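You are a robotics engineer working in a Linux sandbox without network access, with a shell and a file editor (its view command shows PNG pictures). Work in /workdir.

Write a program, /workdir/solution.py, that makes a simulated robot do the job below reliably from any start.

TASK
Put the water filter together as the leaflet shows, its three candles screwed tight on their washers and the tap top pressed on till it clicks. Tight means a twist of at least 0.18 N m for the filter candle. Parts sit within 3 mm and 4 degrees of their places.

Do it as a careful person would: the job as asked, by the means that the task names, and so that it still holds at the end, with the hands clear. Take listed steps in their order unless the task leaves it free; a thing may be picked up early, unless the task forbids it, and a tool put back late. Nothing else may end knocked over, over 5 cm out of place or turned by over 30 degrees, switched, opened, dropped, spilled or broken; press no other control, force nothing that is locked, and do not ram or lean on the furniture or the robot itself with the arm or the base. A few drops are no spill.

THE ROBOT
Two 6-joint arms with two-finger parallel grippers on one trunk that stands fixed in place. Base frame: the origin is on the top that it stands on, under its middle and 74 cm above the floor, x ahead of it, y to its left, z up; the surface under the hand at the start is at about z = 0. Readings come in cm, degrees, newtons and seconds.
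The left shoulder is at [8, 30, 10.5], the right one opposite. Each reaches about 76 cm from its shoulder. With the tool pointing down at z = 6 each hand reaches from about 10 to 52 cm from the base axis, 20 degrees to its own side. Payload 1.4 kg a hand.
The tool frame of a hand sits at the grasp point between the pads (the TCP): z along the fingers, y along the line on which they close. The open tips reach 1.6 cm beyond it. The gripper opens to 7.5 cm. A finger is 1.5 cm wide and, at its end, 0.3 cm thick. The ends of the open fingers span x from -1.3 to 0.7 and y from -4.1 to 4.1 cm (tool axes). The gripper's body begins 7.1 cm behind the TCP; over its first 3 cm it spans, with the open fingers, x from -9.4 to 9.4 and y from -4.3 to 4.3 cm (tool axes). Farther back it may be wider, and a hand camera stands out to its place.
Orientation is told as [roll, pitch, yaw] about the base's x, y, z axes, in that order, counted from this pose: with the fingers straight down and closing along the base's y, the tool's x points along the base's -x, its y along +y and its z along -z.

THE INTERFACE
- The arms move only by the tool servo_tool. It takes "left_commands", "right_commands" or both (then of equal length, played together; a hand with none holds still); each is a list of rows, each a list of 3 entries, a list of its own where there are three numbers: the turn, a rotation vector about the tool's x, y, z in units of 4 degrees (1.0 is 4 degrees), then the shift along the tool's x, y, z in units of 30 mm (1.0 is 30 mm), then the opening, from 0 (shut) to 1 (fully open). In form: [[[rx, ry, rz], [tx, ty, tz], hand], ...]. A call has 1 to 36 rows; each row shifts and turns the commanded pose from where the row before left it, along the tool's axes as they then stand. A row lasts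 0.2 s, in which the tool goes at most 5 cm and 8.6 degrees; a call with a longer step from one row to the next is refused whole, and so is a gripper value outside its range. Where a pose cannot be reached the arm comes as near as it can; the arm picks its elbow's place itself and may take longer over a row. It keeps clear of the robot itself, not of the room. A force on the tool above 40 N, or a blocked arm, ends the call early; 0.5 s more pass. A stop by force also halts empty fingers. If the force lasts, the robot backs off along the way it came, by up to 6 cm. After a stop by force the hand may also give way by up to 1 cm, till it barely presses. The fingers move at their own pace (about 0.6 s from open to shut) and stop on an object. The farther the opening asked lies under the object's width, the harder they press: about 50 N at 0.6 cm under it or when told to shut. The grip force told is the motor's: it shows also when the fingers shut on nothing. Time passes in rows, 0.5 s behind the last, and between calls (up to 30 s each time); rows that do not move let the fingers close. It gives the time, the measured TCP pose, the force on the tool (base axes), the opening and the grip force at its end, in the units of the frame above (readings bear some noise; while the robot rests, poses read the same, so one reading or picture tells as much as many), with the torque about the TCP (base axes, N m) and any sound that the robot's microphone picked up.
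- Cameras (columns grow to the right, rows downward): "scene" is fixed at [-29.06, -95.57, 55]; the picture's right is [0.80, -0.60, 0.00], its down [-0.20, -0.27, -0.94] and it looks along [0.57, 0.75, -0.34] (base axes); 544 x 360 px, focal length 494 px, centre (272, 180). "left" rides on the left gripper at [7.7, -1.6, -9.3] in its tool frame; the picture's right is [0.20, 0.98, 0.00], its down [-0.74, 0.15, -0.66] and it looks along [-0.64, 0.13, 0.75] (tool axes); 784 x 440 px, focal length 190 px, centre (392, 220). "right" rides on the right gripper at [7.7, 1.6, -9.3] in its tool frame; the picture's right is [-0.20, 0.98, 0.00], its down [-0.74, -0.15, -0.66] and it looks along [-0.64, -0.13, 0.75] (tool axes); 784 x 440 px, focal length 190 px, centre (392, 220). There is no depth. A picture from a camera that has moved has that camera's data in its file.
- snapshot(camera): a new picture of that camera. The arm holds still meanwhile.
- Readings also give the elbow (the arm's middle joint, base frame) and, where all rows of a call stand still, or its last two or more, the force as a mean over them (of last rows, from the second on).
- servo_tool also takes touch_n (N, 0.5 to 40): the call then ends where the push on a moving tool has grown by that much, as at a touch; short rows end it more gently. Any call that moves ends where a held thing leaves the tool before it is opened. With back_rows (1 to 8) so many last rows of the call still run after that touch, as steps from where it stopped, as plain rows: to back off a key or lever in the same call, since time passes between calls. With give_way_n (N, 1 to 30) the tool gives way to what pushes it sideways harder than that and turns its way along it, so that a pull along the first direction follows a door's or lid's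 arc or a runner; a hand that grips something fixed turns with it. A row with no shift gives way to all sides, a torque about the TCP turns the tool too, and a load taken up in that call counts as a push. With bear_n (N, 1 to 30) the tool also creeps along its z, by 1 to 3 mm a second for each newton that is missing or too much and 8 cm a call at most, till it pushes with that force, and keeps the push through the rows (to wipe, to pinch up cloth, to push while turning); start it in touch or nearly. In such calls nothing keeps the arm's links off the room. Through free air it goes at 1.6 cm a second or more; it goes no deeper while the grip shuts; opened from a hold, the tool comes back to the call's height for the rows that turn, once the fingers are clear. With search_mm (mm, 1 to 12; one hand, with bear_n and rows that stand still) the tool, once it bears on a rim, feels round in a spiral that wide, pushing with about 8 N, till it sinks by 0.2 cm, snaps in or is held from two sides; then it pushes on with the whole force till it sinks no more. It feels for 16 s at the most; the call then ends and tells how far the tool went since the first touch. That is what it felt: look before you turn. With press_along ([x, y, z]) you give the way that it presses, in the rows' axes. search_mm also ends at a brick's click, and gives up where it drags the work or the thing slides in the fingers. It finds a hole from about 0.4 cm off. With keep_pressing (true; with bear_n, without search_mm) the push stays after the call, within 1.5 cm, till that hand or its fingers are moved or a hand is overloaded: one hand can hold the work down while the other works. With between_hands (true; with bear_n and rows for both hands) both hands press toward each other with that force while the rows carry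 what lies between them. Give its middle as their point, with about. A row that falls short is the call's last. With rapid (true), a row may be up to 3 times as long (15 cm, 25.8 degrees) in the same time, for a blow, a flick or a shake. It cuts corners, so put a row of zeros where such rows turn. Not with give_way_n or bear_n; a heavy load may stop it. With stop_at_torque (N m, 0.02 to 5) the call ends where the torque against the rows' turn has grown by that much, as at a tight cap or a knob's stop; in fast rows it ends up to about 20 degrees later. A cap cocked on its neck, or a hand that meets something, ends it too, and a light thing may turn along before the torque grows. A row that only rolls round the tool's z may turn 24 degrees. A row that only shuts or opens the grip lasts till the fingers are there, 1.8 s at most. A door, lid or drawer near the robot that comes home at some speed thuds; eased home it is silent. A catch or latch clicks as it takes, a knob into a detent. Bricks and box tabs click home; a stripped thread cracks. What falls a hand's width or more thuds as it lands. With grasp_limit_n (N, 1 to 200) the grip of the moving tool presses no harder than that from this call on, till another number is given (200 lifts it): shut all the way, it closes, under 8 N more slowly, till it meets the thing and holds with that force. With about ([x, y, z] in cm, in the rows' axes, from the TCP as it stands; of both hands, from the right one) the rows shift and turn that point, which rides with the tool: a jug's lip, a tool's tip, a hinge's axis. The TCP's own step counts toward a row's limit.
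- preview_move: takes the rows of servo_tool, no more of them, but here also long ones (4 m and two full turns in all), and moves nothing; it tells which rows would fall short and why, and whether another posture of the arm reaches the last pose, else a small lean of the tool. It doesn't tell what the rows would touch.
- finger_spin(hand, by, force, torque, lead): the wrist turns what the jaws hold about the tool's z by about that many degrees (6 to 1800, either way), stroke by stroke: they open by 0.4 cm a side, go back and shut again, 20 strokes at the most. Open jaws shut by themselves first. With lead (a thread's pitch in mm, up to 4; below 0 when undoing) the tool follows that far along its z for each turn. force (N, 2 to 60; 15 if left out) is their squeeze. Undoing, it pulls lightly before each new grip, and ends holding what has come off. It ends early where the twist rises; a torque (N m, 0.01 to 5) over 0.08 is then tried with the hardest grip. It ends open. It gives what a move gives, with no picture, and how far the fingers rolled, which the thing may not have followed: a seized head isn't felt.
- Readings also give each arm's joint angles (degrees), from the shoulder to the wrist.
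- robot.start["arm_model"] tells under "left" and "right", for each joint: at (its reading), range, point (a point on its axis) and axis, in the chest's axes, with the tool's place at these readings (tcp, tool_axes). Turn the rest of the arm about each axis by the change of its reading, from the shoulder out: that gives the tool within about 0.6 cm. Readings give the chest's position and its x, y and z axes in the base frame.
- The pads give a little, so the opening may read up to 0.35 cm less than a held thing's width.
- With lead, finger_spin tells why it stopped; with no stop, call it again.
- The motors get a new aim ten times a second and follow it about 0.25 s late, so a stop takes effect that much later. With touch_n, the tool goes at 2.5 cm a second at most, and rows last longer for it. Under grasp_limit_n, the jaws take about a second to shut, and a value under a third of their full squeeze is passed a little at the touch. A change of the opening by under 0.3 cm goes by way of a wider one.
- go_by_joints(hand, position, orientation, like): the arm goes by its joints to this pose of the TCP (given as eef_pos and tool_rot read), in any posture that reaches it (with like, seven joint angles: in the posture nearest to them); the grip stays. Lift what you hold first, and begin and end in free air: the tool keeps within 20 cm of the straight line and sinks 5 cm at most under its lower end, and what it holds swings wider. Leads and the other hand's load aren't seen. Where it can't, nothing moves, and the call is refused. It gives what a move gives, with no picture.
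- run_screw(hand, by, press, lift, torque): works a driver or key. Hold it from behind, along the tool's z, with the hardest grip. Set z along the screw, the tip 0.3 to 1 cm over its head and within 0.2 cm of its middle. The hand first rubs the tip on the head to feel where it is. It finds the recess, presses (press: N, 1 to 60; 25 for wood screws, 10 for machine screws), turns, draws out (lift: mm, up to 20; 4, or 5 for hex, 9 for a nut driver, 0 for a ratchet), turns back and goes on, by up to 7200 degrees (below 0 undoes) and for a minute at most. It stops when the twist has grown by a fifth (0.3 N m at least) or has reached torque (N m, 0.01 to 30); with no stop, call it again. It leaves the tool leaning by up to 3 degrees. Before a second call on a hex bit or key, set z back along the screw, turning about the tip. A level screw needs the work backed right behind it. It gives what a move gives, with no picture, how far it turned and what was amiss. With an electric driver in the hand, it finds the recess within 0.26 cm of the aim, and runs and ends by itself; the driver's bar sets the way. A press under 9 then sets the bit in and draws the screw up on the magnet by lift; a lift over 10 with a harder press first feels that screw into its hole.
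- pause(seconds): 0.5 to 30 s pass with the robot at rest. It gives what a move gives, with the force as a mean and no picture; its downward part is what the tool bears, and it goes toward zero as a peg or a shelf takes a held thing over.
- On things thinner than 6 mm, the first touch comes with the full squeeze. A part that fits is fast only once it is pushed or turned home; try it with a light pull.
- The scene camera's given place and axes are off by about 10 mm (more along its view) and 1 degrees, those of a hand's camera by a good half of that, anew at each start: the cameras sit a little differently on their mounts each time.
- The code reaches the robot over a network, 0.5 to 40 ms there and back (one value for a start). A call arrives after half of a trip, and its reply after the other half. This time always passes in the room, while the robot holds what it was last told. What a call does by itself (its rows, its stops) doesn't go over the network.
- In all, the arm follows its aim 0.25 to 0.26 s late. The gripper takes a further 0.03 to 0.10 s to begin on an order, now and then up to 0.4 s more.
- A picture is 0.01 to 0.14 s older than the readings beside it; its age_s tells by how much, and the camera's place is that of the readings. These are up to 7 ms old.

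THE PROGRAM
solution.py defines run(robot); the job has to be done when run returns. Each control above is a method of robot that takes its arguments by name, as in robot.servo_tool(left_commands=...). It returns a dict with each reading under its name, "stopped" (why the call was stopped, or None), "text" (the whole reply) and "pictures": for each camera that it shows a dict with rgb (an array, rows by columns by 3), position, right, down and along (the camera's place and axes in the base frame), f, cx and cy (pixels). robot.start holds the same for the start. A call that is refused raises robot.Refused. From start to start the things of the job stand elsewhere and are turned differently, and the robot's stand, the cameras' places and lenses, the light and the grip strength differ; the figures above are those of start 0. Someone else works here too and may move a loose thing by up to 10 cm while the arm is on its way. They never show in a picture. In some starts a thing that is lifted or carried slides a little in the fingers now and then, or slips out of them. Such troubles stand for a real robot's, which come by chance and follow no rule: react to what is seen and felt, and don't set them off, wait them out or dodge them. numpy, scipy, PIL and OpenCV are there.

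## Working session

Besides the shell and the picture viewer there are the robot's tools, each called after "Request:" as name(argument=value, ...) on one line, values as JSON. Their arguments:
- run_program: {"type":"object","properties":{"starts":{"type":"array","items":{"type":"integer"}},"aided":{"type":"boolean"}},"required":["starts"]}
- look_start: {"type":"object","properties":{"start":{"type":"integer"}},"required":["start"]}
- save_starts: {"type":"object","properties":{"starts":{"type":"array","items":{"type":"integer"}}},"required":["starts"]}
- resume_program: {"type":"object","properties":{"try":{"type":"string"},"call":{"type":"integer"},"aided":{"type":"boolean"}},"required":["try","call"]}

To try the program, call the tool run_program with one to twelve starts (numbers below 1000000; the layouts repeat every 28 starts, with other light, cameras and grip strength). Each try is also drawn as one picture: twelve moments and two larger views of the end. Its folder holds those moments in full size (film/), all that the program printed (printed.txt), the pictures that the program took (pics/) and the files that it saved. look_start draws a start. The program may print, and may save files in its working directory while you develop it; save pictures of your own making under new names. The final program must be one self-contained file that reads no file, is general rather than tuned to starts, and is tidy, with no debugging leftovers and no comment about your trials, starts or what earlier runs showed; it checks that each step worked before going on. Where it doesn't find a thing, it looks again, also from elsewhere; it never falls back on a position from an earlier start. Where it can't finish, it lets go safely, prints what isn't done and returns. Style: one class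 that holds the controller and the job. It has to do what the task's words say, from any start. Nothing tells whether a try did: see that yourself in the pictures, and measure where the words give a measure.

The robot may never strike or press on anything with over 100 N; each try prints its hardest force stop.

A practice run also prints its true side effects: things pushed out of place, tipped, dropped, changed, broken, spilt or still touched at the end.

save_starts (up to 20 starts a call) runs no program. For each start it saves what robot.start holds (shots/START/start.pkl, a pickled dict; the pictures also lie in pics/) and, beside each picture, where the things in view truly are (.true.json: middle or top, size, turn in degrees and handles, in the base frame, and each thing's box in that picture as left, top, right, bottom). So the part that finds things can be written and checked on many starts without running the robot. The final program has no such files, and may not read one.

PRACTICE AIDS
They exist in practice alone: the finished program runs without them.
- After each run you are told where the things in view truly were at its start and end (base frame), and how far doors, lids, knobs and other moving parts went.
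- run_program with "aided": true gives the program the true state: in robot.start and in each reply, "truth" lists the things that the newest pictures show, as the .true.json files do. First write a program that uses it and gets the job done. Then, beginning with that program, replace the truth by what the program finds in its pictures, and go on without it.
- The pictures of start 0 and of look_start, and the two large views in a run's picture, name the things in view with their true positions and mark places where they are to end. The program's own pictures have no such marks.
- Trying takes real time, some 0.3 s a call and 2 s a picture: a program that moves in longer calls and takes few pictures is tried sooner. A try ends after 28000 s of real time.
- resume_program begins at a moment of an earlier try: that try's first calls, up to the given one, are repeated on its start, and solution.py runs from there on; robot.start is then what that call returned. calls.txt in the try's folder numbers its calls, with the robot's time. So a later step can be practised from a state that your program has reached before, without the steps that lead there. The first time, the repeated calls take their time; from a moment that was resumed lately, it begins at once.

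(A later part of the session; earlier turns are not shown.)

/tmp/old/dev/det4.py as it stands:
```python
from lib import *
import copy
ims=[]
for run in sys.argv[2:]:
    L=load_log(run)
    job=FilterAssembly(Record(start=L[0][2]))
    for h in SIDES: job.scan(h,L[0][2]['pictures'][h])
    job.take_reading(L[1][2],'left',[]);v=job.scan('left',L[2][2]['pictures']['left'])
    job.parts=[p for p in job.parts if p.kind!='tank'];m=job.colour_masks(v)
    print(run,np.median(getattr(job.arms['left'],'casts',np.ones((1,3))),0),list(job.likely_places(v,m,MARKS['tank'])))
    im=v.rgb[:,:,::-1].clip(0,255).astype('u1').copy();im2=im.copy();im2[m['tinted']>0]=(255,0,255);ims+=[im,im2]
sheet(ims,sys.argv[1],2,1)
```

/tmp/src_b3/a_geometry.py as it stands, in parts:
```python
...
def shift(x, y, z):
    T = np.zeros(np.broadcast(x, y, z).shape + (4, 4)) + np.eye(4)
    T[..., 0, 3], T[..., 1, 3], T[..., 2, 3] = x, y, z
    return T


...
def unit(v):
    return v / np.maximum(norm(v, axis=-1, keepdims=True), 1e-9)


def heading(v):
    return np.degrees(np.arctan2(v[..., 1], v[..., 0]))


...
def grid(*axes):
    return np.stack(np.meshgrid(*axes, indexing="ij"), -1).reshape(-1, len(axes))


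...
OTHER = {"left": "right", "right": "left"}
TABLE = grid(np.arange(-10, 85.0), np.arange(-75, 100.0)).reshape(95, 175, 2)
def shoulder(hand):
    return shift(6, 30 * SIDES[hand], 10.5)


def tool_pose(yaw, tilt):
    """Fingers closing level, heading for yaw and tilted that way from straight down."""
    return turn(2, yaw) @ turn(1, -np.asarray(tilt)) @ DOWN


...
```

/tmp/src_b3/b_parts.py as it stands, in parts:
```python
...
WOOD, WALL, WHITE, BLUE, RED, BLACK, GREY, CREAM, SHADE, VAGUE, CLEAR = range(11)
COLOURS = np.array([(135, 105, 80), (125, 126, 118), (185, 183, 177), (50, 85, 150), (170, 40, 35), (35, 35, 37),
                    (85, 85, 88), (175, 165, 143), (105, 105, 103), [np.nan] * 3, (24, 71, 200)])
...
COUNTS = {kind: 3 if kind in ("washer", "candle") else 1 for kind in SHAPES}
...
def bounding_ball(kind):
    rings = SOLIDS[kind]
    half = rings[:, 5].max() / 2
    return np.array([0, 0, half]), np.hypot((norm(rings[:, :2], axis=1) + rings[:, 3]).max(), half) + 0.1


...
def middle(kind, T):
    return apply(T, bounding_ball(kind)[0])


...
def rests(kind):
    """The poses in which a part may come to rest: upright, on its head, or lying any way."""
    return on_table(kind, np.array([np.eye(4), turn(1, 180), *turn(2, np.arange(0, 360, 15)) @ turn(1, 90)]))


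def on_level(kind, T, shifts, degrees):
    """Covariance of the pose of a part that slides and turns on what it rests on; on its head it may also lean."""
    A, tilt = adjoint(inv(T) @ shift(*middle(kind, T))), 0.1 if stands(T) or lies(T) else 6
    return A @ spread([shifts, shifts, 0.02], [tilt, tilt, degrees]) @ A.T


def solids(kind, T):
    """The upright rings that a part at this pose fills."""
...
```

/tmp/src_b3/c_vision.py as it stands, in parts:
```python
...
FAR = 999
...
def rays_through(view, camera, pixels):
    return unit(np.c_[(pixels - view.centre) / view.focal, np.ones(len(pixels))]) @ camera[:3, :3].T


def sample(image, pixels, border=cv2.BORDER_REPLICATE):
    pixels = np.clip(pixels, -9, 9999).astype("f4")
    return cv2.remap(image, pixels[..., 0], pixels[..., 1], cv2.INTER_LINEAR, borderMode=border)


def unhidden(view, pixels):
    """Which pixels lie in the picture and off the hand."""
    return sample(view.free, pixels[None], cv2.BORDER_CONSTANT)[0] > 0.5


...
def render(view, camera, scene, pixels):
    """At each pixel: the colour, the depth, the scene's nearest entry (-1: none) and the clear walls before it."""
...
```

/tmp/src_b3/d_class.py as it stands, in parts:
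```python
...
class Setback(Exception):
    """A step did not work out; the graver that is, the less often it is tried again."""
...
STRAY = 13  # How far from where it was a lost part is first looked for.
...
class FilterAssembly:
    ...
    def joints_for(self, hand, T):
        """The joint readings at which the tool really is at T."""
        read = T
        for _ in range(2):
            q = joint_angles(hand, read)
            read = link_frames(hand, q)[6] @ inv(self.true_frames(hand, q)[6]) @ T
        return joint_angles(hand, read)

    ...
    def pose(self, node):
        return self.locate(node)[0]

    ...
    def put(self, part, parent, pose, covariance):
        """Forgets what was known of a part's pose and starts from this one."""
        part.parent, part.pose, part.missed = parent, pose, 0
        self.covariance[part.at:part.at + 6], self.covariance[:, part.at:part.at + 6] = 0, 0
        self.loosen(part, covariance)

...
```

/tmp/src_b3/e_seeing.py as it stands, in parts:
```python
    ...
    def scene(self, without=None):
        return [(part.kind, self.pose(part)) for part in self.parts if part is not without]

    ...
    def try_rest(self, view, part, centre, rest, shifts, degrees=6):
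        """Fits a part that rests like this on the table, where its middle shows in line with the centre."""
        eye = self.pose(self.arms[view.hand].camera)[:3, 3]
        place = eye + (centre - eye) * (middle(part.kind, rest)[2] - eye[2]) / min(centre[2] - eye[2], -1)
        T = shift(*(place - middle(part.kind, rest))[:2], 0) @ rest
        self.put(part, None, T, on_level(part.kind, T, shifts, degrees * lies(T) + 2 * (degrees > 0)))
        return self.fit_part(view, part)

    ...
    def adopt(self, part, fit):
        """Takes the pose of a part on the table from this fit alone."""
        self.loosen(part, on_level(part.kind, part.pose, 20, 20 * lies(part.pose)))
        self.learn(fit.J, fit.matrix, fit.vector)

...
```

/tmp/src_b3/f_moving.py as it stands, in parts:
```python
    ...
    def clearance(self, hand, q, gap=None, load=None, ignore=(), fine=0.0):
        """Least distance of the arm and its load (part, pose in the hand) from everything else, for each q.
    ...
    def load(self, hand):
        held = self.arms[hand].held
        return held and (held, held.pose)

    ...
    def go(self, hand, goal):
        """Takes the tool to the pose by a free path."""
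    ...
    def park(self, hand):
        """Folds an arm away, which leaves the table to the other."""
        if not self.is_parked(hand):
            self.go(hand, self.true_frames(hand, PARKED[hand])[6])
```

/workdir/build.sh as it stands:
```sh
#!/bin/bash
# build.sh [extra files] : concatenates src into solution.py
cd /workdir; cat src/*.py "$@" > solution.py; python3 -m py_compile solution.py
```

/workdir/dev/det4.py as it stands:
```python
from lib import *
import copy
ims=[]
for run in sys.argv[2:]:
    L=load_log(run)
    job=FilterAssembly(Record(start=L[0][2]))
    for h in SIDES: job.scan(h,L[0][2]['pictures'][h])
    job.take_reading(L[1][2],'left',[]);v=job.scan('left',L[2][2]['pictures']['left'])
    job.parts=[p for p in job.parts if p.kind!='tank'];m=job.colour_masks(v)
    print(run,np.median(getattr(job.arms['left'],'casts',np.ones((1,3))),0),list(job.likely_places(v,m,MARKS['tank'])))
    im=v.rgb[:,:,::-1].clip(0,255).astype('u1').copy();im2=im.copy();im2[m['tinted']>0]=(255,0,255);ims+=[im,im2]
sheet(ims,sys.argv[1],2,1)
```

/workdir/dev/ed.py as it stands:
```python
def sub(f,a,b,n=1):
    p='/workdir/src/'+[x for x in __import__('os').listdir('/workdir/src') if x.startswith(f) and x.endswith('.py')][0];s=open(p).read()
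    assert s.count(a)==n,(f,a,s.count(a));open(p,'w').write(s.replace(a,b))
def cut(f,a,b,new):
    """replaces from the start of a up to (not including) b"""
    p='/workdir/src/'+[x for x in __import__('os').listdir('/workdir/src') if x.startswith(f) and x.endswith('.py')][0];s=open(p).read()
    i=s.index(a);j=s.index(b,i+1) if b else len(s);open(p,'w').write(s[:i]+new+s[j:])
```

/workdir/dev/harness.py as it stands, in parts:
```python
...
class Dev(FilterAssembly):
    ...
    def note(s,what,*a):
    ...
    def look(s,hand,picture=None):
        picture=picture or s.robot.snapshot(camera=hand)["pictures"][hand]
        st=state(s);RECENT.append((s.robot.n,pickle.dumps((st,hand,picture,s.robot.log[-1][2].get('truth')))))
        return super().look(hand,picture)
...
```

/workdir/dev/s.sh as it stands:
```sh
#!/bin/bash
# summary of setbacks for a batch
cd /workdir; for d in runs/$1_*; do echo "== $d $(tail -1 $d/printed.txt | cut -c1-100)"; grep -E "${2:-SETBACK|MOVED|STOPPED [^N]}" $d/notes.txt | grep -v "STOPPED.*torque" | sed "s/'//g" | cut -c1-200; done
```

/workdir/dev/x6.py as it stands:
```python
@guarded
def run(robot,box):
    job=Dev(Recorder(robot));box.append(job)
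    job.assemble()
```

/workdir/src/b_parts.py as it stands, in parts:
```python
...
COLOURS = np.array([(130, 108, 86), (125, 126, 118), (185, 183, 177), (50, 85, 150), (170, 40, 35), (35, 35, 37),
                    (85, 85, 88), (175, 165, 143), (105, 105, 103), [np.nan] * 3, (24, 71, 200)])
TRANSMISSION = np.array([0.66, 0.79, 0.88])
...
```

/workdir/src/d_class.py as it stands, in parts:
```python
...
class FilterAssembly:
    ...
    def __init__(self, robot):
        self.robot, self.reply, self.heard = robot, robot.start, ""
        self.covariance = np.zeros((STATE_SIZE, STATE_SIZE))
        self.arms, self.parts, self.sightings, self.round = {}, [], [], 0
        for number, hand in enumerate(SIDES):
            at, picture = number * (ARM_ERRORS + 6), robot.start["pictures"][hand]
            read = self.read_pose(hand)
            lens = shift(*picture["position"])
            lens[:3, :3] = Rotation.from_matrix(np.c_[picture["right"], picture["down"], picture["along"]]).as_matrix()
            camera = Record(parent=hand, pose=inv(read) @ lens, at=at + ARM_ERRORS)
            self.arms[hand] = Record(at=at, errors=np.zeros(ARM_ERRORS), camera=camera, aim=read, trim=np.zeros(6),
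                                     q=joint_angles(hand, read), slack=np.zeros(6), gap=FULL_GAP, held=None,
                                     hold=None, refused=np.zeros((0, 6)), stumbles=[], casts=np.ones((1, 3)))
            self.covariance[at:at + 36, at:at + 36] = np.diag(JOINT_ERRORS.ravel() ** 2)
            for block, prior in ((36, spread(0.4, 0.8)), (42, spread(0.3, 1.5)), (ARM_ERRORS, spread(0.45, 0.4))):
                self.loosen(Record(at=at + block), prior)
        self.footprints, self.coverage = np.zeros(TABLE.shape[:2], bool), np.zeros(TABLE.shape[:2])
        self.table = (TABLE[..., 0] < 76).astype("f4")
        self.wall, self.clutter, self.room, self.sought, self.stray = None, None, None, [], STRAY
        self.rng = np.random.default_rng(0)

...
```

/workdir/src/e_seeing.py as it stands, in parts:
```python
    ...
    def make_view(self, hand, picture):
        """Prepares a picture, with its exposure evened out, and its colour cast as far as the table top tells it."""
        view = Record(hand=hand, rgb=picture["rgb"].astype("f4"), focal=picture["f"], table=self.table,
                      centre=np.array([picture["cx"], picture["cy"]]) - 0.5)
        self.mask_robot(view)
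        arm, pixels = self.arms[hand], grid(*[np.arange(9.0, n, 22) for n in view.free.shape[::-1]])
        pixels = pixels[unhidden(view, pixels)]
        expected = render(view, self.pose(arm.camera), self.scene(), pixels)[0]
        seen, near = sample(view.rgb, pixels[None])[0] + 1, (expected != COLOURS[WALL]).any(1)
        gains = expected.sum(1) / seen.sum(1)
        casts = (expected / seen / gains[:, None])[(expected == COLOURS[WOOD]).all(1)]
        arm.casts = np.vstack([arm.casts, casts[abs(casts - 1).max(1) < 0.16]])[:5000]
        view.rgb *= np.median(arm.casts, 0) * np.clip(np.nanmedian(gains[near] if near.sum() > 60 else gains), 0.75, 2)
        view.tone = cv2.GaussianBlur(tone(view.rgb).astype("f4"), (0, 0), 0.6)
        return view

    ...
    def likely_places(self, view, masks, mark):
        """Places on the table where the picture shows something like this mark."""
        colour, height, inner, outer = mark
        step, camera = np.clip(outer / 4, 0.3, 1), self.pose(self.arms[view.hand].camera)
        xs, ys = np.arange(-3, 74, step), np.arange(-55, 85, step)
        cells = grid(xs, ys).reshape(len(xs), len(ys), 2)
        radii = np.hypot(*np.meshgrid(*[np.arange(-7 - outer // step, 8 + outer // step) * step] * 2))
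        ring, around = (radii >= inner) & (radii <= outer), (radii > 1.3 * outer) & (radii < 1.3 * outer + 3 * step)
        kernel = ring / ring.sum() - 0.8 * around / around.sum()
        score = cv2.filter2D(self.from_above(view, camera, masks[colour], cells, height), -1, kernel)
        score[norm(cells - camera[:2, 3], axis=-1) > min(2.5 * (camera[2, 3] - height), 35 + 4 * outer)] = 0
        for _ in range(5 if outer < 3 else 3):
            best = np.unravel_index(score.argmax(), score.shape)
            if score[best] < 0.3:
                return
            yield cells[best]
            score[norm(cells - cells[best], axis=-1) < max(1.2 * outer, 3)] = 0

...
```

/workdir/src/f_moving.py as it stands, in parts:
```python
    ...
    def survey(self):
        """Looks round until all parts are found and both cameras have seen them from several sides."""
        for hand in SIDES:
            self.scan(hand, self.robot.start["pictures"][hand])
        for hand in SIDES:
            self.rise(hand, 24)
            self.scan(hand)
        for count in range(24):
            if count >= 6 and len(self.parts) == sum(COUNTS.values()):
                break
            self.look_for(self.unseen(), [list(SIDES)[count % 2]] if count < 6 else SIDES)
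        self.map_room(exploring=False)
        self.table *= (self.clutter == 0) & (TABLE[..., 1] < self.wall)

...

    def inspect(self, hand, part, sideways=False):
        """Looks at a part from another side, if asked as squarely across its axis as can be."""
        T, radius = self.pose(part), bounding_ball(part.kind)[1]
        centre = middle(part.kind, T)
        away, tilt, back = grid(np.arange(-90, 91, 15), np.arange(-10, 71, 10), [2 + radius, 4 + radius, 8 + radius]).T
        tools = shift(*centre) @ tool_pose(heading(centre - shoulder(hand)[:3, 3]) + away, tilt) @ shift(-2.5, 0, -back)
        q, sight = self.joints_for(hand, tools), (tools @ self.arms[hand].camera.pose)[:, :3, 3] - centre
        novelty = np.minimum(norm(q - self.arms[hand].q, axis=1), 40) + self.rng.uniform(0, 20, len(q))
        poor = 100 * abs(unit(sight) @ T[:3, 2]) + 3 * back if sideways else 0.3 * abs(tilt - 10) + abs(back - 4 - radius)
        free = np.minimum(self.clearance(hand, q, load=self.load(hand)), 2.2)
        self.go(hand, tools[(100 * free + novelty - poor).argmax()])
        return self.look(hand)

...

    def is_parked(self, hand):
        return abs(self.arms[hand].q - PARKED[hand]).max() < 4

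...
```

View /workdir/v/a.png

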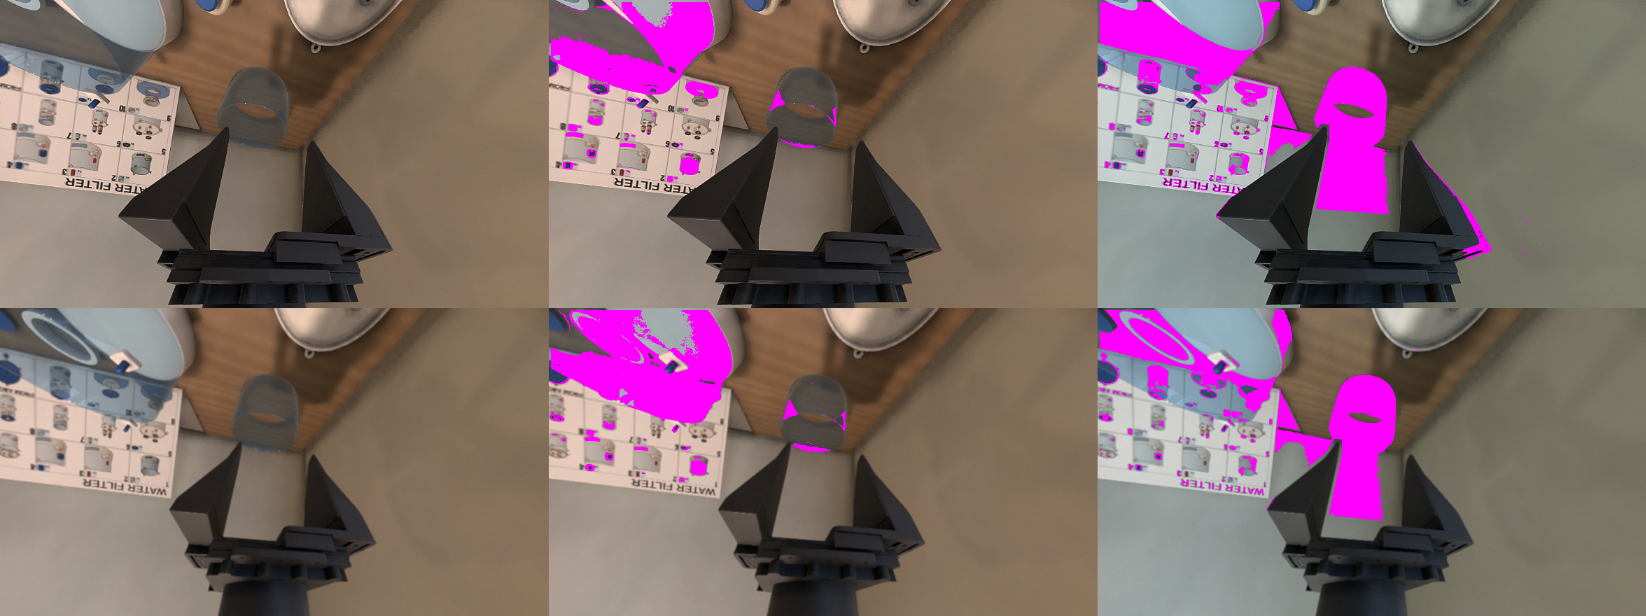

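```bash
cd /workdir/dev && cat > _e.py <<'E'
from ed import *
cut('e_','        arm, pixels = self.arms[hand], grid(','        view.tone = cv2.Gauss','''        arm, pixels = self.arms[hand], grid(*[np.arange(9.0, n, 22) for n in view.free.shape[::-1]])
        camera, pixels = self.pose(arm.camera), pixels[unhidden(view, pixels)]
        expected, depth, _, _ = render(view, camera, self.scene(), pixels)
        seen, near = sample(view.rgb, pixels[None])[0] + 1, (expected != COLOURS[WALL]).any(1)
        gains, points = expected.sum(1) / seen.sum(1), camera[:3, 3] + depth[:, None] * rays_through(view, camera, pixels)
        mid_table = (expected == COLOURS[WOOD]).all(1) & (abs(points[:, :2] - [30, 0]) < [20, 40]).all(1)
        casts = (expected / seen / gains[:, None])[mid_table]
        arm.casts = np.vstack([arm.casts, casts[abs(casts - 1).max(1) < 0.16]])[:5000]
        view.rgb *= np.median(arm.casts, 0) * np.clip(np.nanmedian(gains[near] if near.sum() > 60 else gains), 0.75, 2)
''')
sub('d_','casts=np.ones((1, 3)))','casts=np.ones((20, 3)))')
E
python3 _e.py; cd ..;  python3 dev/det4.py v/a1.png 021_start5 024_start12 027_start20 023_start34; R="021_start5 022_start6 024_start11 024_start12 024_start15 024_start8 024_start9 027_start18 027_start20 023_start34 023_start50 022_start11 025_start24 025_start19"
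(X="COLOURS[CLEAR]=(25,52,125)" OMP_NUM_THREADS=1 python3 dev/det2.py $R > /tmp/d1.txt 2>&1 &  OMP_NUM_THREADS=1 python3 dev/det2.py $R > /tmp/d2.txt 2>&1; wait); cat /tmp/d1.txt /tmp/d2.txt | grep -v '\[\]'
```

```text
021_start5 [1.02 0.98 0.99] [array([50., -4.]), array([66., 27.]), array([54., 27.])]
024_start12 [1.   0.99 1.  ] [array([55., 29.]), array([67., 30.]), array([73.,  8.])]
027_start20 [1.07 0.97 0.95] [array([56., 36.]), array([66., 39.]), array([73.,  8.])]
023_start34 [1.09 0.98 0.92] [array([61., 30.]), array([51., 29.]), array([73., 10.])]
024_start8 ['strainer']
027_start20 ['seal']
[('base', 52), ('candle', 133), ('cap', 42), ('deck', 41), ('lid', 58), ('seal', 27), ('strainer', 33), ('tank', 14), ('tap top', 57), ('washer', 141)] Counter({'tap top': 1})
024_start8 ['strainer']
024_start9 ['deck']
027_start20 ['seal']
[('base', 51), ('candle', 131), ('cap', 41), ('deck', 40), ('lid', 59), ('seal', 27), ('strainer', 34), ('tank', 16), ('tap top', 57), ('washer', 141)] Counter({'tap top': 1})
```

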